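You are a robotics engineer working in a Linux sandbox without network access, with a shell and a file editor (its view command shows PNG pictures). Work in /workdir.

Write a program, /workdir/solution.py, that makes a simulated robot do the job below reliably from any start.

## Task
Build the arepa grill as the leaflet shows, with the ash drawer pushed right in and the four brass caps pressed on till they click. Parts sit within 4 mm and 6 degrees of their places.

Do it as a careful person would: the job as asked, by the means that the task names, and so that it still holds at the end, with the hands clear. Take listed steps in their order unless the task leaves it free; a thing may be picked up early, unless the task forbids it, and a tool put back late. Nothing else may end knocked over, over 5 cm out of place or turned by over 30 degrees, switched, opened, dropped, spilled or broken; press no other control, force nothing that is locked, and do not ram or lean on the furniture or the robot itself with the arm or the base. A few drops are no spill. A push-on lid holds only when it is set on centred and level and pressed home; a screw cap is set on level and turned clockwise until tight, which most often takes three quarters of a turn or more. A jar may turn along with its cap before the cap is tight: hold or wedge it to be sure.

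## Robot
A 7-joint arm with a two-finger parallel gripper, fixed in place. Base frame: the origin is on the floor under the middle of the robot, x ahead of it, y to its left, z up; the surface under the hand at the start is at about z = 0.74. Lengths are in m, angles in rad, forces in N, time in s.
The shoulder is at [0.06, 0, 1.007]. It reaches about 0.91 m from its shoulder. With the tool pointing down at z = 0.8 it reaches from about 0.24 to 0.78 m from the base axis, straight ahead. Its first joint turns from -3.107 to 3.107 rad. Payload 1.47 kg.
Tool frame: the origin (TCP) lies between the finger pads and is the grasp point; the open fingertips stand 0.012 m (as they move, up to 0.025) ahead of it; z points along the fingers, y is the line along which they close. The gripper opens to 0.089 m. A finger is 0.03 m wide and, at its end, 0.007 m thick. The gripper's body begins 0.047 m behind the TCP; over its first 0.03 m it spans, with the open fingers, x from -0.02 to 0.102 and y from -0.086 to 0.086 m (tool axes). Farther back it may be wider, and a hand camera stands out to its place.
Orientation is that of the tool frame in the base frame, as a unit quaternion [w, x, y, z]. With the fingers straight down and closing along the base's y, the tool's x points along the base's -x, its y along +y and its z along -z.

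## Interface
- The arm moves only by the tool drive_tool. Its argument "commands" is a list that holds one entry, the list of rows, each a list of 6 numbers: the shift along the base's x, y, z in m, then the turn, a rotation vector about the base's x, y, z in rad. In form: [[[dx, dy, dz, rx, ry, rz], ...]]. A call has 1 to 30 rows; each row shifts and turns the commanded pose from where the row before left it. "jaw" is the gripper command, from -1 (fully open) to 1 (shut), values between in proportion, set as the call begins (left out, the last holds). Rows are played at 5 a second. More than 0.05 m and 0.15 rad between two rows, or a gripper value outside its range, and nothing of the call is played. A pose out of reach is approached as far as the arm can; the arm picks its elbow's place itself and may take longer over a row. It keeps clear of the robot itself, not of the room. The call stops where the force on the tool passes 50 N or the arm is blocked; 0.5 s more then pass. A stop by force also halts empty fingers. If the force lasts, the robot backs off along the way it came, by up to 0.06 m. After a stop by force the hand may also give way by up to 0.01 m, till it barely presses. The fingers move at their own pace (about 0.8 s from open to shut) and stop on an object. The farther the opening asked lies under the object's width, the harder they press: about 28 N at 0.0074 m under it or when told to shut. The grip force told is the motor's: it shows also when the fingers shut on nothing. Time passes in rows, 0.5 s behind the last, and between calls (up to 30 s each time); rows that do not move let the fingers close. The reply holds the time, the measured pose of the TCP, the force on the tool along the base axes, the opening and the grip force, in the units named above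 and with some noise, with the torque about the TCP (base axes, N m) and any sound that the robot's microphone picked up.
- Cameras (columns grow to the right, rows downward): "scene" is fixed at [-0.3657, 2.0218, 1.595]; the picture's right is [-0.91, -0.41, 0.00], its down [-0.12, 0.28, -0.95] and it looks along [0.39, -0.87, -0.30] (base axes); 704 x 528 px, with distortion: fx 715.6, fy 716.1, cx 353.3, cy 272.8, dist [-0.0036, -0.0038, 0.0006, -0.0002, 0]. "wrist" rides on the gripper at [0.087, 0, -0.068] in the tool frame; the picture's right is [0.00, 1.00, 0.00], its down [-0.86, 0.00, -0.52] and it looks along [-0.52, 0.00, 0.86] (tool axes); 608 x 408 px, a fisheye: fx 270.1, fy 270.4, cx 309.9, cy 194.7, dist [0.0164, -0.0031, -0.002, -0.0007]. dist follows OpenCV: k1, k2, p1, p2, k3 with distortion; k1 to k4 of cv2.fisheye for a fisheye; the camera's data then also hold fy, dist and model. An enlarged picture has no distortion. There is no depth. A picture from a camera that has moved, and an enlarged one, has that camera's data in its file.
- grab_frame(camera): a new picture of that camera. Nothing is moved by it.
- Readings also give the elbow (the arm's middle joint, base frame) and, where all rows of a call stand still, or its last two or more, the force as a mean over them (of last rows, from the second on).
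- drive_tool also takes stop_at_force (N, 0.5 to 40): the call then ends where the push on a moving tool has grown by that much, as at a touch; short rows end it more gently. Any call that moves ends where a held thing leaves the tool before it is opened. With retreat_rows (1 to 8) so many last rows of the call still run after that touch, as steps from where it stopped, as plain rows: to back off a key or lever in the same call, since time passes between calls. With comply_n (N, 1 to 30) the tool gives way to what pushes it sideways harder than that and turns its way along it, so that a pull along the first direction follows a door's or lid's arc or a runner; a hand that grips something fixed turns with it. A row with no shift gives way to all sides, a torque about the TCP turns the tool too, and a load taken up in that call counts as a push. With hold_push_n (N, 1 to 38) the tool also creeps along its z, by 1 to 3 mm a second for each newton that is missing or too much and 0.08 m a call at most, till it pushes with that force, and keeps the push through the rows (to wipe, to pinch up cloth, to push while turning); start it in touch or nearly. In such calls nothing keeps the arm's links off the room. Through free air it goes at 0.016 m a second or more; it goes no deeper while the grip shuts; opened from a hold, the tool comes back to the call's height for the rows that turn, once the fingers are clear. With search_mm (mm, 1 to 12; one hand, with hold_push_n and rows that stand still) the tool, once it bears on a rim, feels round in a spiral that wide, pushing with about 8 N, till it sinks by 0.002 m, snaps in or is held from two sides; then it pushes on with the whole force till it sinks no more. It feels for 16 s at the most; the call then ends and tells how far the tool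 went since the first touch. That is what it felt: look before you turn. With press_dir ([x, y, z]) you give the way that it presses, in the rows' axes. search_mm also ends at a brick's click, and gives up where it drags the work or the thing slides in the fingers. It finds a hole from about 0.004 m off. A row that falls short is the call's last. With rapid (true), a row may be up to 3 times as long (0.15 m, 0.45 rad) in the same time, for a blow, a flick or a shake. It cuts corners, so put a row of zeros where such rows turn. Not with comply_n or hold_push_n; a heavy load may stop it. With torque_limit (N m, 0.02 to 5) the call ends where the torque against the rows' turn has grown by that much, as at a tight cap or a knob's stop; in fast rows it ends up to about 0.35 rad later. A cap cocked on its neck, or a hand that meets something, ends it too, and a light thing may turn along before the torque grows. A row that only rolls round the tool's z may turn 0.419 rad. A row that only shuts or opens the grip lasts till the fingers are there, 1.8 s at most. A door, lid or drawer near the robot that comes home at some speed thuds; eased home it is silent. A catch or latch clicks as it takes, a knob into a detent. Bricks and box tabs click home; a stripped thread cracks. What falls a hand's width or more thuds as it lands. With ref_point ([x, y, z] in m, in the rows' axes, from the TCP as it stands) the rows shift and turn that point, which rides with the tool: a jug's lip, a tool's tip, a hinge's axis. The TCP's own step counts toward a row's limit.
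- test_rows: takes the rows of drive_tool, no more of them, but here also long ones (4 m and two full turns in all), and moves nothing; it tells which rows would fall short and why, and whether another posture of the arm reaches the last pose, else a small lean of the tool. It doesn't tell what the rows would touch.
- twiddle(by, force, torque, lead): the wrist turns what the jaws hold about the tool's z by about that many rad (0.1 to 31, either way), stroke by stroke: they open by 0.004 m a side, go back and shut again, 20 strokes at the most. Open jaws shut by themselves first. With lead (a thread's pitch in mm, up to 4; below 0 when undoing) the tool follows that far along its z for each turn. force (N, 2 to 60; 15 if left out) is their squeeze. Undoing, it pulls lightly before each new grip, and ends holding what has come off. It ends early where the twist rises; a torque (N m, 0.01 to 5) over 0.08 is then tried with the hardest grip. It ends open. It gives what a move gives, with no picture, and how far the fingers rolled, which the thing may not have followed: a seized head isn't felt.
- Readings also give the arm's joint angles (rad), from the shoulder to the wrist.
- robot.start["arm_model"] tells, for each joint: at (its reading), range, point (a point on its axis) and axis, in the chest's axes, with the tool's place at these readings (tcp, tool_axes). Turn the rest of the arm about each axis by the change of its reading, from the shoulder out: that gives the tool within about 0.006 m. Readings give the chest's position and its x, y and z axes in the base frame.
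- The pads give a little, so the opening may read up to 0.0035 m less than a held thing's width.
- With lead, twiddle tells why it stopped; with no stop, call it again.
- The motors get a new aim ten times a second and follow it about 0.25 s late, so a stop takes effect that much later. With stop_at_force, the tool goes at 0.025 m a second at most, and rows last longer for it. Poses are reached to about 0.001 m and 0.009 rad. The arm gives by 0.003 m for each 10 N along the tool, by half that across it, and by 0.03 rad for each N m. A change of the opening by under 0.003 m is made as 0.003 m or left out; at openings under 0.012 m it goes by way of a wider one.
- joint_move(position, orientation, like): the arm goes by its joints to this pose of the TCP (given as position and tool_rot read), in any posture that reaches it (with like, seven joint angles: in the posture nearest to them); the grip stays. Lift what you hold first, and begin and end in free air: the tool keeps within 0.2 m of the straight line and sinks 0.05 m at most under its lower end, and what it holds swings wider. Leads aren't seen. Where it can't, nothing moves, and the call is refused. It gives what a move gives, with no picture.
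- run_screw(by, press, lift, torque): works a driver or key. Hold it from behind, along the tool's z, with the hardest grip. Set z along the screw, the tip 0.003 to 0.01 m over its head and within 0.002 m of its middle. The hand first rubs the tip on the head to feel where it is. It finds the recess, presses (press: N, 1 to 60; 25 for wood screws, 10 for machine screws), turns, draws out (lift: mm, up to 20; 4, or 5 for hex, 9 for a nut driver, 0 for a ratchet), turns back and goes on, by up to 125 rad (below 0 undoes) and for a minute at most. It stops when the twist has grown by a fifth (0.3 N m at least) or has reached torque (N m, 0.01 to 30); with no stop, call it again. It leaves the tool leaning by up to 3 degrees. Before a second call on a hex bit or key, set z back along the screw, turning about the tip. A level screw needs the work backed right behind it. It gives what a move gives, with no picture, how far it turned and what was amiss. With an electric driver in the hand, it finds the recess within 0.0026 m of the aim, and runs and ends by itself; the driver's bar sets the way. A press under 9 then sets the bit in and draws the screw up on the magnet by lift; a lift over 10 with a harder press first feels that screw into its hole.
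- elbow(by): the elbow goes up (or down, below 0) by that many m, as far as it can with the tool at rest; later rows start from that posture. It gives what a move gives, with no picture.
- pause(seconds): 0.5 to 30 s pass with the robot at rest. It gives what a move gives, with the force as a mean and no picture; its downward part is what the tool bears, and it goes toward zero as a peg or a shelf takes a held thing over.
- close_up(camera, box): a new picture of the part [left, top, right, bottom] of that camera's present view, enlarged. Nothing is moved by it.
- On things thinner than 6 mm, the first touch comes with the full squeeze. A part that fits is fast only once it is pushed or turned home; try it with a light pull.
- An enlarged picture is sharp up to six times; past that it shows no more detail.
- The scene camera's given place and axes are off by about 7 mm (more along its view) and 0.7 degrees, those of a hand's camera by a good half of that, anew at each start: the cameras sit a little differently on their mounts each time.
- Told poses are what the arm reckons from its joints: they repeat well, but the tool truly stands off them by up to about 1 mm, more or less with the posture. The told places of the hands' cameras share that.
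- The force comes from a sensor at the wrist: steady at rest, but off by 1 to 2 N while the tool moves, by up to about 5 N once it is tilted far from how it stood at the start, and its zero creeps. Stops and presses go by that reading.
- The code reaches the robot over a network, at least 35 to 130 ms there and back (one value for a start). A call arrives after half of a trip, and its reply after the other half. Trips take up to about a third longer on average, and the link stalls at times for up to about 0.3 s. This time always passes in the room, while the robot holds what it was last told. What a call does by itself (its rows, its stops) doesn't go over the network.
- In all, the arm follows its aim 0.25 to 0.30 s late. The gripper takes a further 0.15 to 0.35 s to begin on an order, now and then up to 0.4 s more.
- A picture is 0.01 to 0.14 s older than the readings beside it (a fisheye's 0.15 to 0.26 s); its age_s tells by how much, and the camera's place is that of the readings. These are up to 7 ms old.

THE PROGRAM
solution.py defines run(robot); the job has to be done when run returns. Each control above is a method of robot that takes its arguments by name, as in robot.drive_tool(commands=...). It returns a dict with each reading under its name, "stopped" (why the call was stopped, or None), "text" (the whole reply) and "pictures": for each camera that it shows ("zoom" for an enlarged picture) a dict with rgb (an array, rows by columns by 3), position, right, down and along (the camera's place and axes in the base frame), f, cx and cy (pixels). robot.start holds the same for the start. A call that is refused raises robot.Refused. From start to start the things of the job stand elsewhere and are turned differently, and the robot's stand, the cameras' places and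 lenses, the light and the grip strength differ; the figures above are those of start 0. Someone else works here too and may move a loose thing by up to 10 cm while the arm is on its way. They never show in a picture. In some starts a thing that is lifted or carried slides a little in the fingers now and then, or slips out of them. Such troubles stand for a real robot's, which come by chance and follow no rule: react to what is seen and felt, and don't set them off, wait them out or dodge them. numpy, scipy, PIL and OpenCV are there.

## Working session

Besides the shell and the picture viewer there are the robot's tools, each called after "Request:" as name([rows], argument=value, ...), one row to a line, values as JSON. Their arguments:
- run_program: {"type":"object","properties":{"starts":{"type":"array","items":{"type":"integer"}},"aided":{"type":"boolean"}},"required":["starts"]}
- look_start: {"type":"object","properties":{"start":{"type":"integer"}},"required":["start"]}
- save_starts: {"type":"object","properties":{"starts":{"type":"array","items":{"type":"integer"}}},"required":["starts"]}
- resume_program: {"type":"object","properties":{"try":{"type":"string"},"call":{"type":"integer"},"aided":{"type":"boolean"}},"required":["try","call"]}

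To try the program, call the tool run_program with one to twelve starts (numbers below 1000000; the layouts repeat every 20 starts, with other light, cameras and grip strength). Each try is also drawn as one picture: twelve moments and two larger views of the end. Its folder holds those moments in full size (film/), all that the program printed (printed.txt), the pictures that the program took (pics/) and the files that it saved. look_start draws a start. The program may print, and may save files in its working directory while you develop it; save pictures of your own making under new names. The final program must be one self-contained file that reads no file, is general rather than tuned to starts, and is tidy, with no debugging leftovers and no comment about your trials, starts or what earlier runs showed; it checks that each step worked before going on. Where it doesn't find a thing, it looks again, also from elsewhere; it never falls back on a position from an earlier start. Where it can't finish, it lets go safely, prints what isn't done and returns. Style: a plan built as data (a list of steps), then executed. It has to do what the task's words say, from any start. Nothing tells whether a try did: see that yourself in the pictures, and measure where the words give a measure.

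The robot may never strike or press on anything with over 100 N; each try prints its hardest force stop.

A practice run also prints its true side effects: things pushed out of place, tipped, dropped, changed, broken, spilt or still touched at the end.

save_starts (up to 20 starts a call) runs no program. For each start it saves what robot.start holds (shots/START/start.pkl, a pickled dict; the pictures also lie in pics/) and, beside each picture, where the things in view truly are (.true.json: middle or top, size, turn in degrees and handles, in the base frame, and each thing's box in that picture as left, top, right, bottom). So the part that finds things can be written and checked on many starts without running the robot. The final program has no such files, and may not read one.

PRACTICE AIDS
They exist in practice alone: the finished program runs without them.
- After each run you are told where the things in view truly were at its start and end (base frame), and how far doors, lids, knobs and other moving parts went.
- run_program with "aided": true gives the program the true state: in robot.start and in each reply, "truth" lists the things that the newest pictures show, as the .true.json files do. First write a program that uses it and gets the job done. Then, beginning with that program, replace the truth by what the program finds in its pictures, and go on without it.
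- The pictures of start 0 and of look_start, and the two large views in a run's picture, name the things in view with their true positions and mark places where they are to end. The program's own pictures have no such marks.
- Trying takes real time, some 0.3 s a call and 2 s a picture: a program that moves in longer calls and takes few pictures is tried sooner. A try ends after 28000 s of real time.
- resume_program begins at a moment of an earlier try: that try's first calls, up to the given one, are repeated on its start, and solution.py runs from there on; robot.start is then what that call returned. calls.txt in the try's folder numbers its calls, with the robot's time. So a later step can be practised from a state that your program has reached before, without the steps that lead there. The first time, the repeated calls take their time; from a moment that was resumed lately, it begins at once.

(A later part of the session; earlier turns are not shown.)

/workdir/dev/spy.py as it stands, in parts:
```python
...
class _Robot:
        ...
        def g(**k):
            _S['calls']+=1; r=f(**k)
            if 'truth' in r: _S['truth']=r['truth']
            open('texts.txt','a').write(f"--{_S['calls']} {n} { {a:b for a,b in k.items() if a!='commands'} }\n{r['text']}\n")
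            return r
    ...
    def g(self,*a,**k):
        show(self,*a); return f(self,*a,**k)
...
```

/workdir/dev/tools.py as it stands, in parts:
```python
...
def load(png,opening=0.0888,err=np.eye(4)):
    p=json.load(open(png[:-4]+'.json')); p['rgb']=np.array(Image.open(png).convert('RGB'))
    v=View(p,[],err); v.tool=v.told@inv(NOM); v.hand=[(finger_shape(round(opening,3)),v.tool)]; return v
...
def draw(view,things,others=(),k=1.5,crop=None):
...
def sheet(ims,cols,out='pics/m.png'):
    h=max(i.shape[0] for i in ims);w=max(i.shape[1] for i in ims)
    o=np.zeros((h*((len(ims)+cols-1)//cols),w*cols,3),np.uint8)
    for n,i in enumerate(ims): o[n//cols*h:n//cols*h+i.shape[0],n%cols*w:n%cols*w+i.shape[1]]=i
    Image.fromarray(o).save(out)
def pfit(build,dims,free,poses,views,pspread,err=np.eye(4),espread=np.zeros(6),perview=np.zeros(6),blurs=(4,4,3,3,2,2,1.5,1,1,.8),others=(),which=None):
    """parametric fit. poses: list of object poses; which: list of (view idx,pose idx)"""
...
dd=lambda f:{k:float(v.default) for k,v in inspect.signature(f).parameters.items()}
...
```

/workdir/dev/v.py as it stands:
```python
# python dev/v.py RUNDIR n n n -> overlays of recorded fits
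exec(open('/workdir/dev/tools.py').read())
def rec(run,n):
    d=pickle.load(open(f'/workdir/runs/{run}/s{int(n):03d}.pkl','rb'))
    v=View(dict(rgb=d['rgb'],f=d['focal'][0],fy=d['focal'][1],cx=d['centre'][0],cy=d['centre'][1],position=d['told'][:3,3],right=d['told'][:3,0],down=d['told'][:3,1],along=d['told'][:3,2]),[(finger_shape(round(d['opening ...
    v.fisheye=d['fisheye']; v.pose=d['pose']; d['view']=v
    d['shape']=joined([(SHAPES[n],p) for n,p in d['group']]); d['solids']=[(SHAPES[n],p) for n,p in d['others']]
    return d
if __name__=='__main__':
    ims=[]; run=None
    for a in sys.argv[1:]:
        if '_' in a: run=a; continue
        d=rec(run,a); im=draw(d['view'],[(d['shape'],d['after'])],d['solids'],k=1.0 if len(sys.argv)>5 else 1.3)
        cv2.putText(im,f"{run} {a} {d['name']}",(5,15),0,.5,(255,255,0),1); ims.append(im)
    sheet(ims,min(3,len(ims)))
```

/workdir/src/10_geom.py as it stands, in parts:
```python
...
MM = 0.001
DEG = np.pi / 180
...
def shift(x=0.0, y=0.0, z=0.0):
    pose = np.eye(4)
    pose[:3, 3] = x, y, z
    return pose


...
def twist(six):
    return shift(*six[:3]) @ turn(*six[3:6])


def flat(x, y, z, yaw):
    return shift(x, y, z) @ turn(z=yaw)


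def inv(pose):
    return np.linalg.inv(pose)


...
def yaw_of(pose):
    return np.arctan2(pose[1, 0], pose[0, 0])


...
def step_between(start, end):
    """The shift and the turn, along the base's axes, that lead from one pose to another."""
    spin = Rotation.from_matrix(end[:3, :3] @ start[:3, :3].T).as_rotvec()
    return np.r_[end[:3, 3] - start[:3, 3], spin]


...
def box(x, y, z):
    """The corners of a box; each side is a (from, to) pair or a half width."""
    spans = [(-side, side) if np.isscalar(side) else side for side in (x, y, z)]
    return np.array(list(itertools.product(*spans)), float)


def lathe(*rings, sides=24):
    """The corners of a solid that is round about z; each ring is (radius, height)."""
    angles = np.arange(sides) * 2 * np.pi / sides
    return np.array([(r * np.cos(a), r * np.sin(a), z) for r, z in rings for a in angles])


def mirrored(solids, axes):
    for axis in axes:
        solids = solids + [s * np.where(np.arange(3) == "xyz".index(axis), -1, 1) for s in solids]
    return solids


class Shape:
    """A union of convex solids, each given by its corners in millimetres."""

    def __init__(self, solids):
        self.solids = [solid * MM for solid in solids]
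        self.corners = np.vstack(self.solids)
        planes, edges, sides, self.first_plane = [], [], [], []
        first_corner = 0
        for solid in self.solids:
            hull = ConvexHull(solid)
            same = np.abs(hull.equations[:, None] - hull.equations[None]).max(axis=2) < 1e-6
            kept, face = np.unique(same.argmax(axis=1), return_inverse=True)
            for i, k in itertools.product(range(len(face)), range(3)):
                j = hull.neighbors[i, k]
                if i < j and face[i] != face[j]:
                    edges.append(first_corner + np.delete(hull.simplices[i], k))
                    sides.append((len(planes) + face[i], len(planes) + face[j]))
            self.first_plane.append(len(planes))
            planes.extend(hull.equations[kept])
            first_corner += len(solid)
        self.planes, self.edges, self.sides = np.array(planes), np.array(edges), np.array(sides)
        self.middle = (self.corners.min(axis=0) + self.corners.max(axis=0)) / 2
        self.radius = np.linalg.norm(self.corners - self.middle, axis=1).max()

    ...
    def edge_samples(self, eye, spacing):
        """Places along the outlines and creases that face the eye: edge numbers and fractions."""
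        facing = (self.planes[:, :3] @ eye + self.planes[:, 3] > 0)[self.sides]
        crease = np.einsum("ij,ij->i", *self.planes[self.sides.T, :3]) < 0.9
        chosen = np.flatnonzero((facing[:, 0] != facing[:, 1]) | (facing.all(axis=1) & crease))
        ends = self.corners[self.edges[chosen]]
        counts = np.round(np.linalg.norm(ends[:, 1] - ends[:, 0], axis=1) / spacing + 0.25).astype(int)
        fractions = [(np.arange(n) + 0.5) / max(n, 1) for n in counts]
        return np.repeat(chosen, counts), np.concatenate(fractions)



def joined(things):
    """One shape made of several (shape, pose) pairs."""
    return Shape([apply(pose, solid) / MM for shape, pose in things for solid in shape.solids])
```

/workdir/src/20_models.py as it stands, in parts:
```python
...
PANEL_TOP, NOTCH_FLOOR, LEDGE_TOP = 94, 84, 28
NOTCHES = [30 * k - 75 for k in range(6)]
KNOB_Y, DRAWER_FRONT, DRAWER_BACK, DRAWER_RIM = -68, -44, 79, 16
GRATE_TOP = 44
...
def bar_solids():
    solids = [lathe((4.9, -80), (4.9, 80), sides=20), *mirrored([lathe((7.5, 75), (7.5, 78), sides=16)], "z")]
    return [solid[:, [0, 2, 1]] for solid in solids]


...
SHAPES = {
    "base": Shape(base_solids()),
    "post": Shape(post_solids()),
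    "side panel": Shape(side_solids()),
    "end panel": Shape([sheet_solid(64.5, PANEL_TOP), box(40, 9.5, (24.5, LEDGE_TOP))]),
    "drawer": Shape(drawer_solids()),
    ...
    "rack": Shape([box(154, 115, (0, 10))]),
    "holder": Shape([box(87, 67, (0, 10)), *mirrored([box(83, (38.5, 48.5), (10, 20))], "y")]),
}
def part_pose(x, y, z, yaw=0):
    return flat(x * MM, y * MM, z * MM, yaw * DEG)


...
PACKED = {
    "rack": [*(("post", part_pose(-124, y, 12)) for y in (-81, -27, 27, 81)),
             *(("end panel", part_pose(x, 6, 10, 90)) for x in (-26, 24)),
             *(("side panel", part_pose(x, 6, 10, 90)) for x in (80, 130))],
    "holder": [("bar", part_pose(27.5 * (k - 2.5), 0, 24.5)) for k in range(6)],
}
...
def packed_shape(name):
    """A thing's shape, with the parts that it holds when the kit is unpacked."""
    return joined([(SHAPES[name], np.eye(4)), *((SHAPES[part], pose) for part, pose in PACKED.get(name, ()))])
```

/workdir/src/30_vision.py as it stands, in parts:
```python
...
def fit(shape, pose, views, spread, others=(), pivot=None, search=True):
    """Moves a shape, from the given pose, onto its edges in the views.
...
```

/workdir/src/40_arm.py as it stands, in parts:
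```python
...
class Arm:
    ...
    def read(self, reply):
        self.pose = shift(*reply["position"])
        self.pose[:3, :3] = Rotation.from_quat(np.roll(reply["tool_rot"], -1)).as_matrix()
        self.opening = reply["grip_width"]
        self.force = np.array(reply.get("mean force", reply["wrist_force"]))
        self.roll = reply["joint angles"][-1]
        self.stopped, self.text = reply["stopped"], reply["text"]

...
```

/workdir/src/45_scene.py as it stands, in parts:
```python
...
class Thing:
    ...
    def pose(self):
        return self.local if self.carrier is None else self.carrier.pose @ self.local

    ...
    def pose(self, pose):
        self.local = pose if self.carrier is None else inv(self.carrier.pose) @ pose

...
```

View /workdir/pics/m.png

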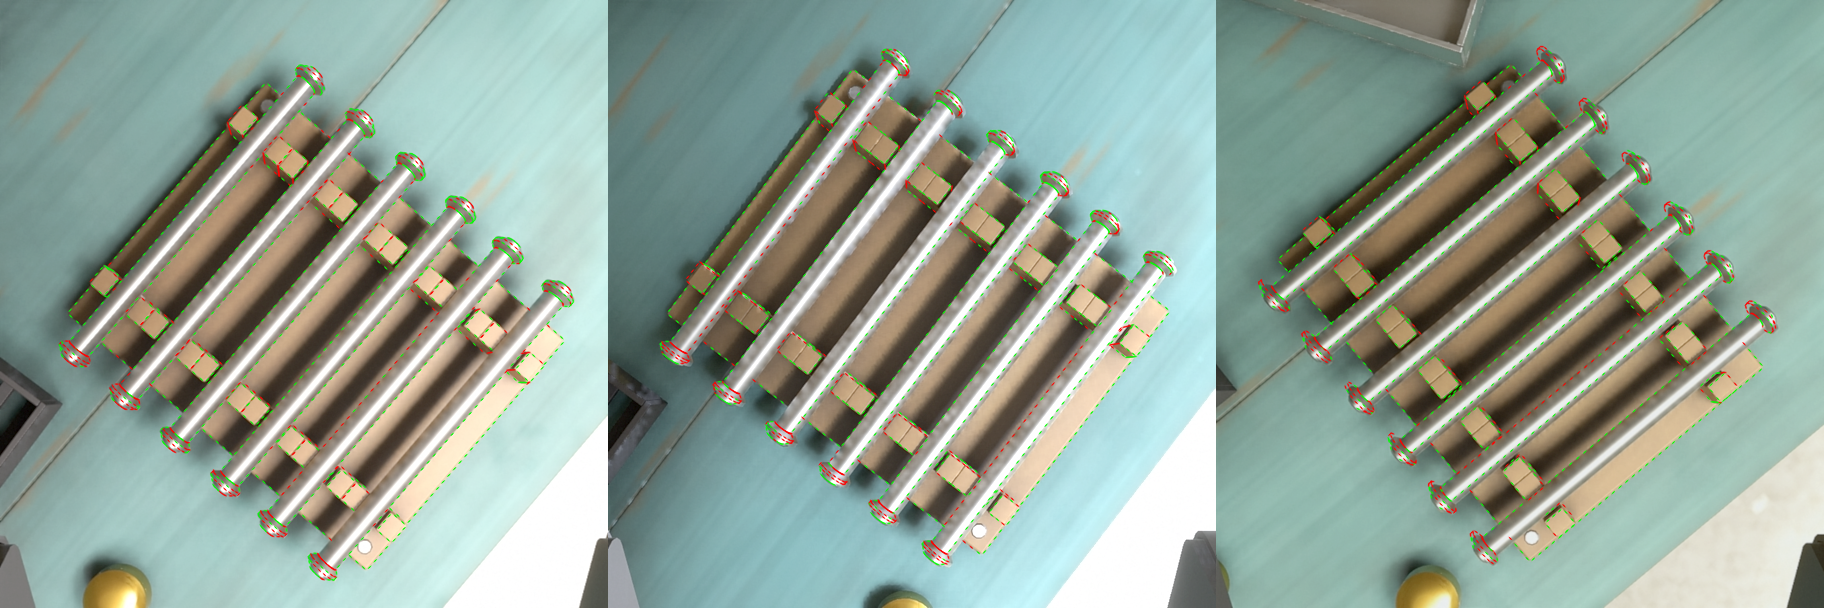

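```bash
cd /workdir && python - <<'E'
import re
p='src/10_geom.py'; s=open(p).read()
s=s.replace('''        planes, edges, sides, self.first_plane = [], [], [], []
''','''        planes, edges, sides, creases, self.first_plane = [], [], [], [], []
''')
s=s.replace('''                    sides.append((len(planes) + face[i], len(planes) + face[j]))
''','''                    sides.append((len(planes) + face[i], len(planes) + face[j]))
                    creases.append(len(solid) < 30 and hull.equations[i, :3] @ hull.equations[j, :3] < 0.9)
''')
s=s.replace('''        self.planes, self.edges, self.sides = np.array(planes), np.array(edges), np.array(sides)
''','''        self.planes, self.edges, self.sides, self.creases = map(np.array, (planes, edges, sides, creases))
''')
s=s.replace('''        crease = np.einsum("ij,ij->i", *self.planes[self.sides.T, :3]) < 0.9
''','').replace("facing.all(axis=1) & crease)","facing.all(axis=1) & self.creases)")
s=s.replace('''given by its corners in millimetres."""

    def __init__''','''given by its corners in millimetres; round ones have no creases."""

    def __init__''').replace("\n\n\n\ndef joined","\n\n\ndef joined")
open(p,'w').write(s)
p='src/20_models.py'; s=open(p).read()
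s=s.replace('''    solids = [lathe((4.9, -80), (4.9, 80), sides=20), *mirrored([lathe((7.5, 75), (7.5, 78), sides=16)], "z")]
    return [solid[:, [0, 2, 1]] for solid in solids]
''','''    collar = lathe((4.9, 73.5), (7.4, 75.5), (7.4, 77), (3.8, 79.9), sides=16)
    return [solid[:, [0, 2, 1]] for solid in (lathe((4.9, -74), (4.9, 74), sides=20), *mirrored([collar], "z"))]


def holder_solids():
    spans = np.r_[-84, np.add.outer(CRADLES, [-5.8, 5.8]).ravel(), 84].reshape(-1, 2)
    return [box(87.5, 67.5, (0, 10)), *mirrored([box(tuple(span), (39.8, 49.6), (10, 26)) for span in spans], "y")]
''')
s=s.replace('''    "holder": Shape([box(87, 67, (0, 10)), *mirrored([box(83, (38.5, 48.5), (10, 20))], "y")]),''','''    "holder": Shape(holder_solids()),''')
s=s.replace('''part_pose(27.5 * (k - 2.5), 0, 24.5)) for k in range(6)]''','''part_pose(x, 0, 25)) for x in CRADLES]''')
s=s.replace('''NOTCHES = [30 * k - 75 for k in range(6)]
''','''NOTCHES, CRADLES = [30 * k - 75 for k in range(6)], [28 * k - 70 for k in range(6)]
''')
open(p,'w').write(s)
E
cat > /tmp/a.py <<'E'
exec(open('/workdir/dev/v.py').read().split("if __name__")[0])
for run,ns in (('011_start4',[2]),('011_start2',[2,4]),('011_start13',[2,4])):
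    for n in ns:
        d=rec(run,n); f=fit(packed_shape('holder'),d['before'],[d['view']],d['spread']); print(run,f.support,f.samples,f.pose[:3,3],yaw_of(f.pose)/DEG)
        print('  ',[ (round((g:=fit(SHAPES['bar'],f.pose@L,[d['view']],[1.5*MM,2*MM,0,0,0,.5*DEG],[(SHAPES['holder'],f.pose)])).support,2),((inv(f.pose@L)@g.pose)[:2,3]*1e3).round(1).tolist()) for _,L in PACKED['holder']])
ims=[]
for n in (44,45):
    d=rec('011_start4',n); v=d['view']
    P=shift(-4.7*MM,1.3*MM)@rec('011_start4',45)['after']
    f=fit(SHAPES['drawer'],P,[v],d['spread'],search=False); print(f.support,step_between(P,f.pose))
    f2=fit(SHAPES['drawer'],d['before'],[v],d['spread']); print(f2.support,step_between(P,f2.pose))
    ims+=[draw(v,[(SHAPES['drawer'],f.pose)],k=1.3),draw(v,[(SHAPES['drawer'],f2.pose)],k=1.3)]
sheet(ims[:2],2)
E
python /tmp/a.py
```

```text
011_start4 0.7030963 905 [ 0.4159 -0.4159  0.7384] -0.12007433915192643
   [(np.float32(0.91), [1.8, -0.2]), (np.float32(0.71), [-2.9, 0.9]), (np.float32(0.86), [0.0, -0.1]), (np.float32(0.87), [-0.0, -0.0]), (np.float32(0.77), [-0.1, -0.1]), (np.float32(0.78), [-0.2, -0.0])]
011_start2 0.57213503 918 [ 0.4176 -0.4672  0.74  ] -0.11786814387198839
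   [(np.float32(0.78), [3.2, 0.1]), (np.float32(0.68), [1.6, -0.1]), (np.float32(0.5), [1.7, -0.1]), (np.float32(0.74), [2.0, -0.3]), (np.float32(0.76), [-0.0, -0.9]), (np.float32(0.7), [-0.2, -0.7])]
011_start2 0.58763635 913 [ 0.4173 -0.4673  0.7402] 0.029877880701510887
   [(np.float32(0.8), [3.1, 0.2]), (np.float32(0.69), [1.5, -0.2]), (np.float32(0.61), [-0.2, 0.1]), (np.float32(0.78), [2.1, -0.3]), (np.float32(0.74), [-0.0, 0.3]), (np.float32(0.72), [-0.1, -0.6])]
011_start13 0.6219356 948 [ 0.5671 -0.4175  0.7401] 0.12195247801744788
   [(np.float32(0.94), [1.6, -0.1]), (np.float32(0.68), [3.7, 1.3]), (np.float32(0.66), [2.0, -0.4]), (np.float32(0.49), [2.3, -0.2]), (np.float32(0.64), [-0.0, -0.1]), (np.float32(0.76), [-0.1, -0.1])]
011_start13 0.62810326 948 [ 0.5672 -0.4175  0.74  ] -0.021042066376599104
   [(np.float32(0.96), [1.6, -0.1]), (np.float32(0.71), [3.7, 3.1]), (np.float32(0.69), [2.0, -0.2]), (np.float32(0.49), [2.4, -0.1]), (np.float32(0.68), [-0.0, 0.1]), (np.float32(0.74), [-0.1, -0.1])]
0.4226599 [-0.0002  0.0009  0.      0.      0.      0.0119]
0.41095924 [ 0.0031 -0.0017  0.      0.      0.      0.0014]
0.4065955 [-0.      0.0008  0.      0.      0.      0.0116]
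0.47023562 [ 0.0047 -0.0013  0.      0.      0.     -0.    ]
```

View /workdir/pics/m.png

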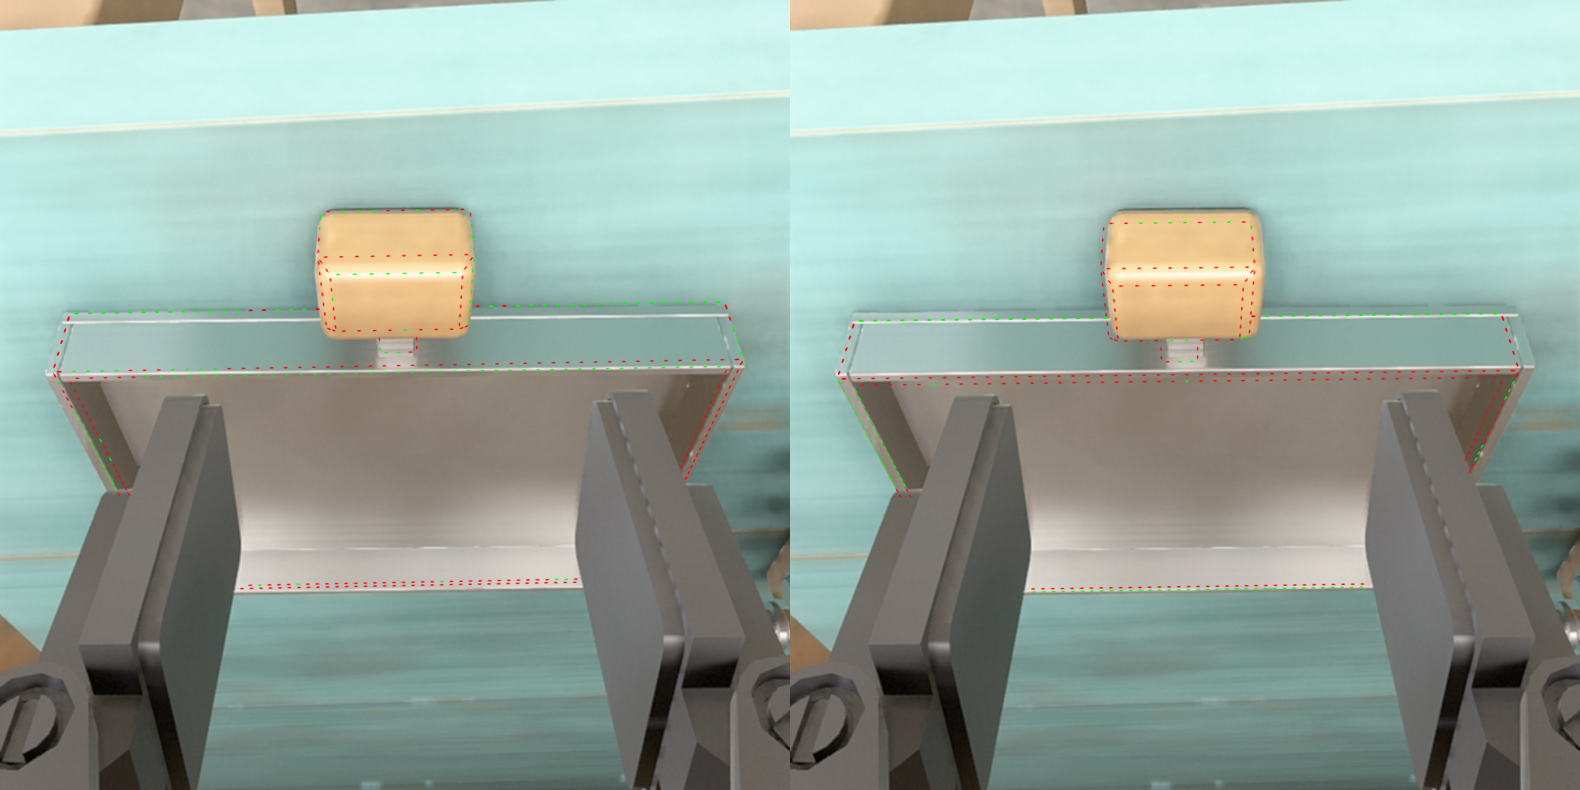

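```bash
cd /workdir && cat > /tmp/a.py <<'E'
exec(open('/workdir/dev/v.py').read().split("if __name__")[0])
ims=[]
for n in (44,45):
    d=rec('011_start4',n); v=d['view']
    P=shift(-4.7*MM,1.3*MM)@rec('011_start4',45)['after']
    for sp in ([5,5,1,0,0,2.5],[2,2,1.2,0,0,1],[5,5,1.5,0,0,2.5]):
      for st in (d['before'],P):
        f2=fit(SHAPES['drawer'],st,[v],np.array(sp)*[MM,MM,MM,DEG,DEG,DEG]); print(sp,f2.support,step_between(P,f2.pose)*1e3)
    ims+=[draw(v,[(SHAPES['drawer'],f2.pose)],k=1.3)]
sheet(ims[:2],2)
E
python /tmp/a.py
```

```text
[5, 5, 1, 0, 0, 2.5] 0.46032447 [2.5956 1.2411 0.4853 0.     0.     1.0524]
[5, 5, 1, 0, 0, 2.5] 0.59750456 [-3.4699  0.4904  2.5168  0.      0.     11.8343]
[2, 2, 1.2, 0, 0, 1] 0.59470564 [-3.466   0.4899  2.517   0.      0.     11.9   ]
[2, 2, 1.2, 0, 0, 1] 0.59636027 [-3.4676  0.4903  2.517   0.      0.     11.8581]
[5, 5, 1.5, 0, 0, 2.5] 0.5946966 [-3.4664  0.4899  2.5168  0.      0.     11.8937]
[5, 5, 1.5, 0, 0, 2.5] 0.5992826 [-3.4709  0.4904  2.5173  0.      0.     11.8435]
[5, 5, 1, 0, 0, 2.5] 0.6083812 [-3.4859  0.463   2.6877  0.      0.     11.4827]
[5, 5, 1, 0, 0, 2.5] 0.546848 [ 0.1991 -0.0042  2.552   0.      0.      1.7409]
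[2, 2, 1.2, 0, 0, 1] 0.60313165 [-3.4789  0.4674  2.6924  0.      0.     11.5989]
[2, 2, 1.2, 0, 0, 1] 0.5779238 [-0.5681  0.3294  2.6361  0.      0.     11.0764]
[5, 5, 1.5, 0, 0, 2.5] 0.6060448 [-3.4748  0.4673  2.6901  0.      0.     11.5999]
[5, 5, 1.5, 0, 0, 2.5] 0.6043962 [-3.4811  0.4657  2.6912  0.      0.     11.5362]
```

View /workdir/pics/m.png

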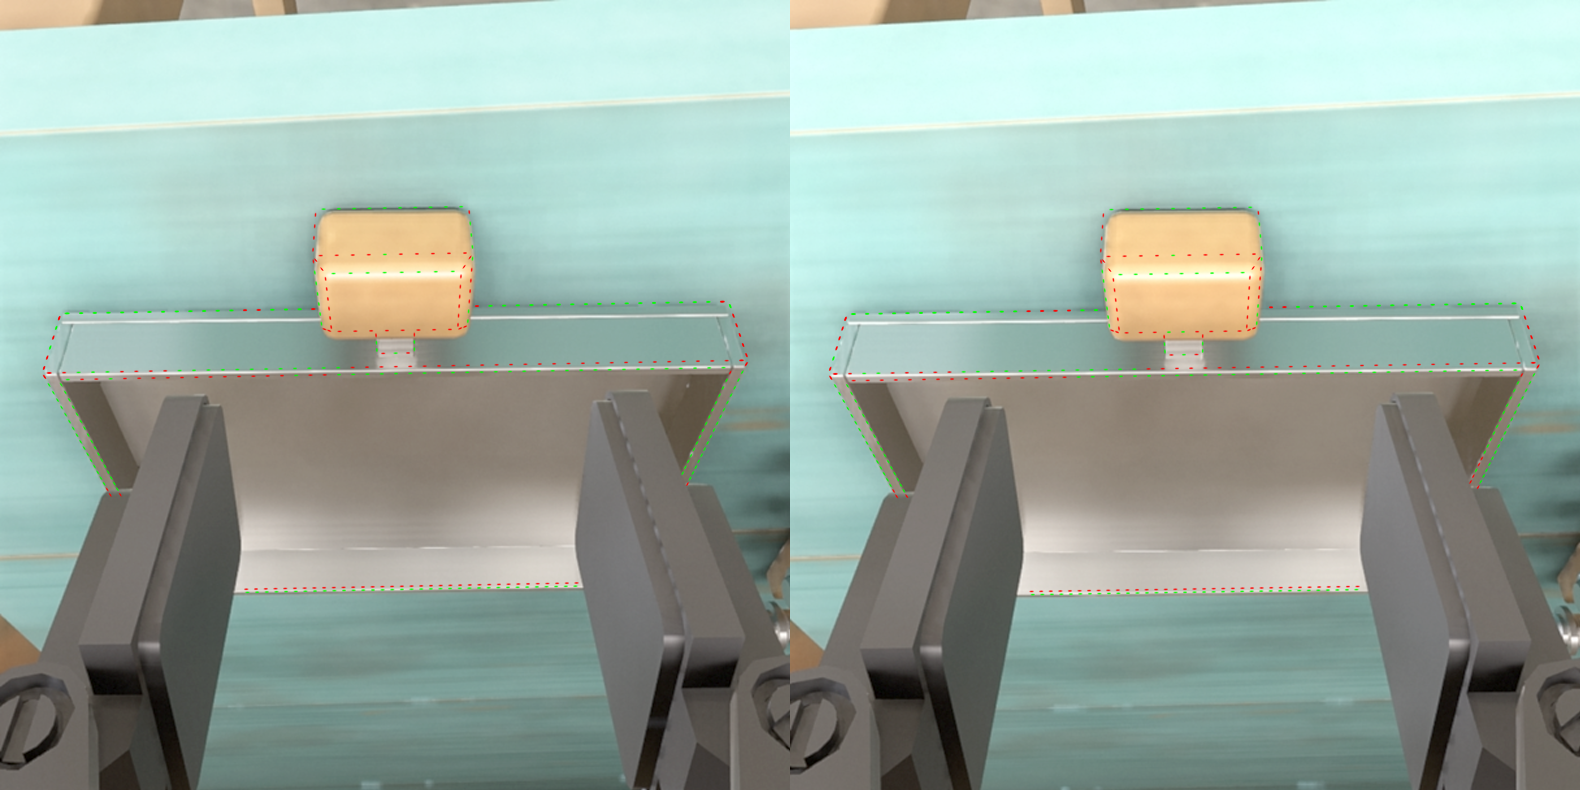

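```bash
cd /workdir && cat > /tmp/a.py <<'E'
exec(open('/workdir/dev/v.py').read().split("if __name__")[0])
def drawer(hx=74.8,f=-44.,b=79.,rim=16.,w=2.,kx=15.,k0=-78.,k1=-56.,kz0=1.,kz1=17.5,c=2.,sx=4.,s0=6.,s1=12.5):
    r=(0,rim)
    walls=[box(hx,(f,f+w),r),box(hx,(b-w,b),r),*mirrored([box((hx-w,hx),(f,b),r)],'x')]
    knob=np.vstack([box(kx,(k0+c,k1-c),(kz0+c,kz1-c)),box(kx-c,(k0,k1),(kz0+c,kz1-c)),box(kx-c,(k0+c,k1-c),(kz0,kz1)),box(kx-c/2.6,(k0+c/2.6,k1-c/2.6),(kz0+c/2.6,kz1-c/2.6))])
    return [*walls,box(hx,(f,b),(0,2.5)),knob,box(sx,(k1-1,f),(s0,s1))]
ims=[]
ds=[rec('011_start4',n) for n in (43,45,46)]
P=[ds[0]['after'],shift(-4.7*MM,1.3*MM,2.5*MM)@ds[1]['after'],ds[2]['after']]
dims,poses,_=pfit(drawer,dd(drawer),['hx','f','b','rim','w','kx','k0','k1','kz0','kz1'],P,[d['view'] for d in ds],[2*MM,2*MM,2*MM,.3*DEG,.3*DEG,.3*DEG],err=inv(ds[0]['view'].told)@ds[0]['view'].pose,which=[(0,0),(1,1),(2,2)],blurs=(6,5,4,4,3,3,2,2,1.5,1,1))
for d,p in zip(ds,poses): ims.append(draw(d['view'],[(Shape(drawer(**dims)),p)],k=1.05))
sheet(ims,3)
E
python /tmp/a.py; python - <<'E'
import json
for t in json.load(open('/workdir/shots/4/pics/000_scene.true.json'))['things']:
    if 'drawer' in t['name']: print(t)
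E
```

```text
hx=77.14(0.20) f=-45.47(0.38) b=84.37(0.53) rim=14.57(0.05) w=2.75(0.02) kx=15.47(0.05) k0=-78.38(0.43) k1=-55.93(0.40) kz0=-3.07(0.20) kz1=15.03(0.11) | rms 0.58 w 0.61 n 896
  pose [ 0.6722 -0.4474  0.7329] [  -0.42   -1.56 -123.41]
  pose [ 0.3947 -0.6113  0.7389] [ -0.34   0.13 -93.19]
  pose [ 0.3913 -0.08    0.918 ] [  0.03   0.2  -53.27]
{'name': 'ash drawer', 'centre': [0.679, -0.445, 0.749], 'size': [0.15, 0.158, 0.019], 'yaw': -123.0, 'tilt': 0, 'foot_top_z': [0.74, 0.759], 'box': [307, 242, 355, 263]}
```

View /workdir/pics/m.png

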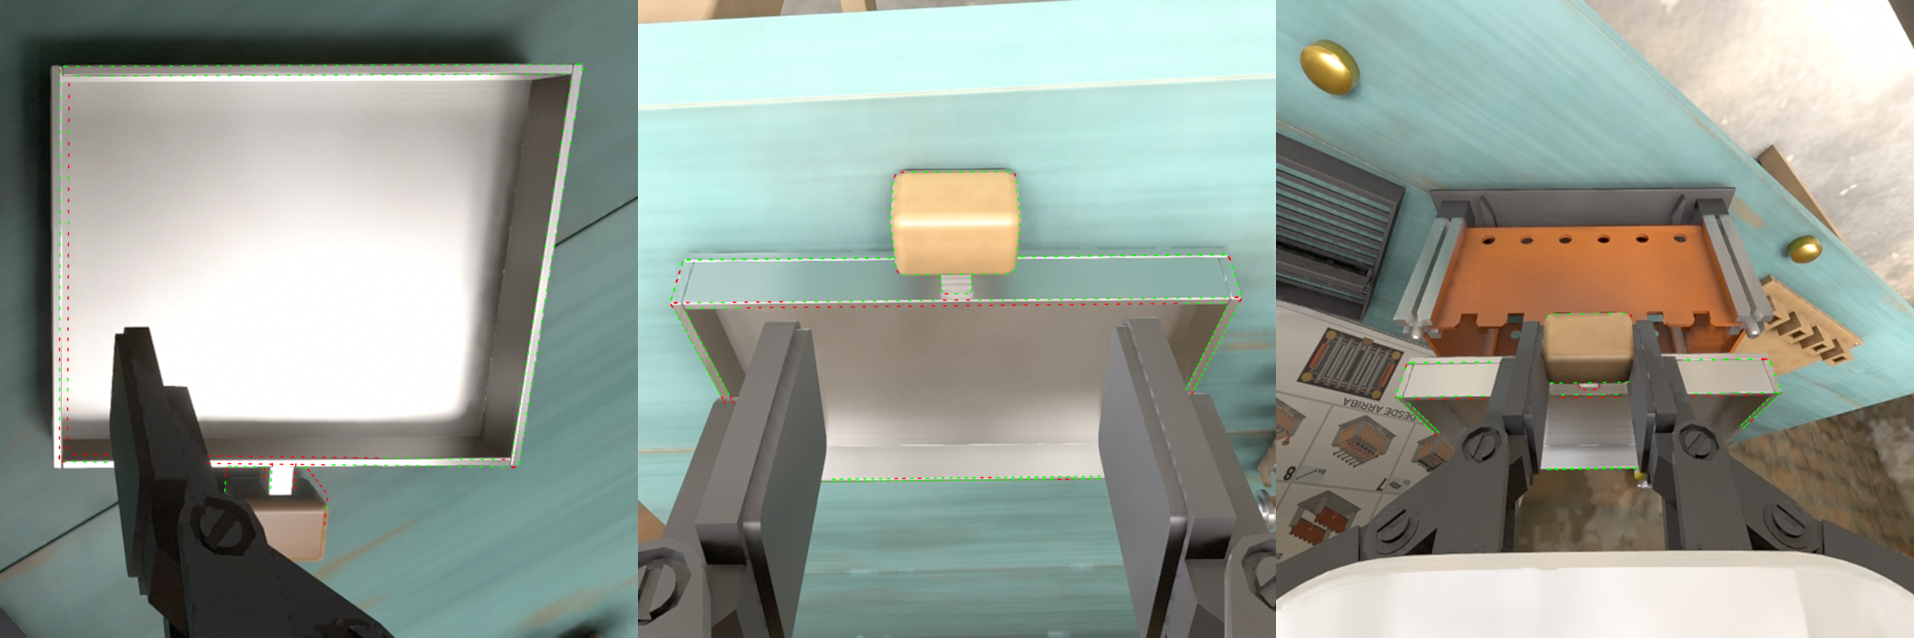

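```bash
cd /workdir && cat > /tmp/a.py <<'E'
exec(open('/workdir/dev/v.py').read().split("if __name__")[0])
def drawer(hx=74.9,f=-44.,b=78.9,rim=16.,w=2.8,kx=15.,k0=-79.,k1=-57.,kz0=1.,kz1=19.,c=3.,sx=4.,s0=6.,s1=12.5):
    r=(0,rim)
    walls=[box(hx,(f,f+w),r),box(hx,(b-w,b),r),*mirrored([box((hx-w,hx),(f,b),r)],'x')]
    knob=np.vstack([box(kx,(k0+c,k1-c),(kz0+c,kz1-c)),box(kx-c,(k0,k1),(kz0+c,kz1-c)),box(kx-c,(k0+c,k1-c),(kz0,kz1)),box(kx-c/2.4,(k0+c/2.4,k1-c/2.4),(kz0+c/2.4,kz1-c/2.4))])
    return [*walls,box(hx,(f,b),(0,3)),knob,box(sx,(k1-1,f),(s0,s1))]
ims=[]
ds=[rec('011_start4',n) for n in (43,45,46)]
P=[shift(z=1.5*MM)@ds[0]['after'],shift(-4.7*MM,1.3*MM,2.5*MM)@ds[1]['after'],ds[2]['after']]
for f0,rim0 in ((-44,16),(-43,17),(-45,17)):
  D=dd(drawer); D.update(f=f0,rim=rim0)
  dims,poses,_=pfit(drawer,D,['f','rim','k1','kz0','s0','s1'],P,[d['view'] for d in ds],[2*MM,2*MM,2*MM,.1*DEG,.1*DEG,.3*DEG],err=inv(ds[0]['view'].told)@ds[0]['view'].pose,which=[(0,0),(1,1),(2,2)],blurs=(4,3,3,2,2,1.5,1,1))
for d,p in zip(ds,poses): ims.append(draw(d['view'],[(Shape(drawer(**dims)),p)],k=1.05))
sheet(ims,3)
E
python /tmp/a.py
```

```text
f=-44.34(0.05) rim=15.06(0.03) k1=-59.69(0.11) kz0=-1.23(0.09) s0=9.65(0.13) s1=9.69(0.26) | rms 0.49 w 0.65 n 890
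  pose [ 0.6775 -0.4478  0.7394] [  -0.2     0.05 -123.21]
  pose [ 0.39   -0.611   0.7419] [  0.     0.14 -93.2 ]
  pose [ 0.3862 -0.0845  0.9193] [  0.58   0.48 -52.88]
f=-42.23(0.06) rim=14.97(0.04) k1=-56.21(0.15) kz0=0.46(0.09) s0=6.70(0.27) s1=11.75(0.13) | rms 0.58 w 0.55 n 901
  pose [ 0.6772 -0.4476  0.7425] [  -0.14   -0.03 -123.18]
  pose [ 0.3887 -0.6112  0.742 ] [  0.33   0.44 -93.44]
  pose [ 0.3846 -0.0856  0.9194] [  0.84   0.39 -53.08]
f=-44.79(0.06) rim=15.07(0.03) k1=-58.35(0.14) kz0=-1.88(0.09) s0=6.48(0.17) s1=6.83(0.26) | rms 0.55 w 0.61 n 896
  pose [ 0.6772 -0.4476  0.7424] [  -0.11   -0.01 -123.18]
  pose [ 0.3904 -0.611   0.7418] [ -0.08   0.14 -93.2 ]
  pose [ 0.3862 -0.0844  0.9192] [  0.59   0.41 -52.88]
```

View /workdir/pics/m.png

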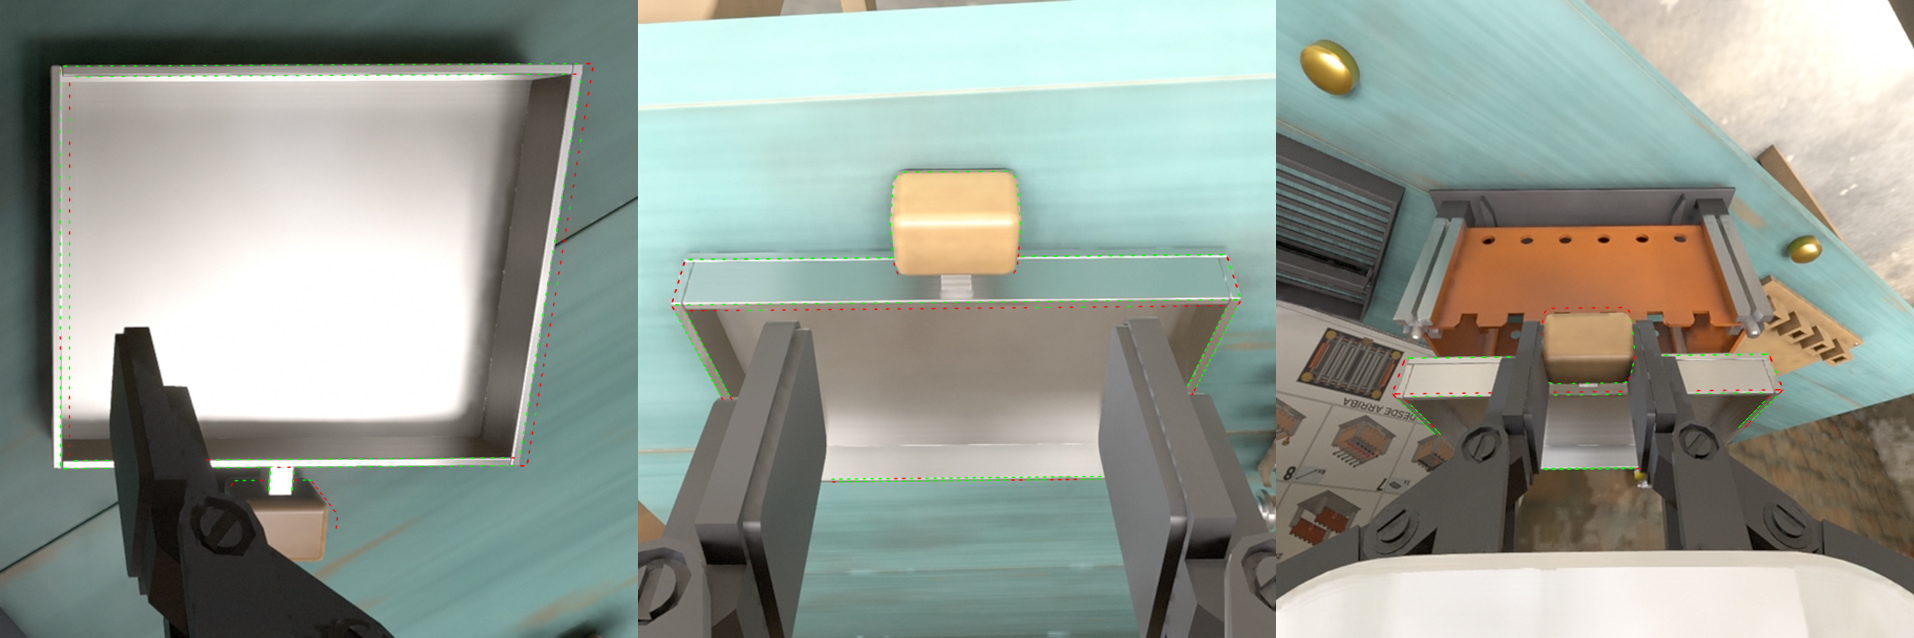

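```bash
cd /workdir && cat > /tmp/a.py <<'E'
exec(open('/workdir/dev/v.py').read().split("if __name__")[0])
def drawer(hx=74.8,f=-44.,b=78.8,rim=18.,w=2.7,kx=15.,k0=-79.,k1=-57.,kz0=1.,kz1=19.,c=3.,sx=4.,s0=7.,s1=13.):
    r=(3,rim)
    walls=[box(hx,(f,f+w),r),box(hx,(b-w,b),r),*mirrored([box((hx-w,hx),(f,b),r)],'x')]
    knob=np.vstack([box(kx,(k0+c,k1-c),(kz0+c,kz1-c)),box(kx-c,(k0,k1),(kz0+c,kz1-c)),box(kx-c,(k0+c,k1-c),(kz0,kz1)),box(kx-c/2.4,(k0+c/2.4,k1-c/2.4),(kz0+c/2.4,kz1-c/2.4))])
    return [*walls,box(hx+.2,(f-.2,b+.2),(0,3)),knob,box(sx,(k1-1,f),(s0,s1))]
ims=[]
ds=[rec('011_start4',n) for n in (43,45,46)]
P=[flat(.6785,-.4455,.7395,-123.1*DEG),flat(.390,-.611,.7392,-93.2*DEG),ds[2]['after']@shift(z=-2*MM)]
for f0,rim0 in ((-44,17),(-45,18),(-44,18)):
  D=dd(drawer); D.update(f=f0,rim=rim0)
  dims,poses,_=pfit(drawer,D,['f','rim','k1','kz0','w'],P,[d['view'] for d in ds],[2*MM,2*MM,2*MM,.1*DEG,.1*DEG,.3*DEG],err=inv(ds[0]['view'].told)@ds[0]['view'].pose,which=[(0,0),(1,1),(2,2)],blurs=(4,3,3,2,2,1.5,1,1))
S=Shape(drawer(**dims)); rng=np.random.default_rng(0)
for d,p in zip(ds,poses):
    ims.append(draw(d['view'],[(S,p)],k=1.05))
    for i in range(5):
        f=fit(S,p@twist(rng.standard_normal(6)*[3*MM,3*MM,1*MM,0,0,1*DEG]),[d['view']],[5*MM,5*MM,1*MM,0,0,2.5*DEG]); print(round(f.support,2),(step_between(np.eye(4),inv(p)@f.pose)*[1e3,1e3,1e3,57,57,57]).round(1)[[0,1,2,5]],end=' | ')
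    print()
sheet(ims,3)
E
python /tmp/a.py
```

```text
f=-44.85(0.04) rim=16.84(0.02) k1=-56.80(0.10) kz0=1.60(0.08) w=2.54(0.02) | rms 0.55 w 0.67 n 1183
  pose [ 0.6784 -0.4457  0.7402] [  -0.25   -0.04 -123.16]
  pose [ 0.3893 -0.6109  0.7402] [  0.28   0.1  -93.15]
  pose [ 0.3876 -0.0828  0.9174] [  0.27  -0.   -53.66]
f=-44.86(0.04) rim=16.86(0.02) k1=-56.83(0.10) kz0=1.58(0.08) w=2.55(0.02) | rms 0.55 w 0.67 n 1184
  pose [ 0.6784 -0.4457  0.7402] [  -0.24   -0.04 -123.16]
  pose [ 0.3894 -0.6109  0.7401] [  0.28   0.1  -93.15]
  pose [ 0.3877 -0.0828  0.9174] [  0.26   0.17 -53.29]
f=-44.87(0.04) rim=16.88(0.02) k1=-56.85(0.10) kz0=1.55(0.08) w=2.56(0.02) | rms 0.55 w 0.67 n 1184
  pose [ 0.6784 -0.4457  0.7402] [  -0.24   -0.05 -123.16]
  pose [ 0.3894 -0.6109  0.7401] [  0.27   0.09 -93.14]
  pose [ 0.3877 -0.0828  0.9174] [  0.25   0.14 -53.34]
0.96 [ 0. -0. -0. -0.] | 0.96 [ 0. -0. -0. -0.] | 0.96 [ 0. -0. -0. -0.] | 0.96 [ 0. -0. -0. -0.] | 0.96 [ 0. -0. -0. -0.] | 
0.76 [ 0.  -0.1  0.1 -0. ] | 0.76 [ 0.  -0.1  0.1 -0. ] | 0.76 [ 0.  -0.1  0.1 -0. ] | 0.76 [ 0.  -0.1  0.1 -0. ] | 0.76 [ 0.  -0.1  0.1 -0. ] | 
0.75 [-0.   0.1  0.  -0. ] | 0.76 [-0.1  0.3  0.   0.3] | 0.76 [-0.1  0.3  0.   0.3] | 0.76 [-0.1  0.3  0.   0.3] | 0.76 [-0.1  0.3  0.   0.3] | 
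```

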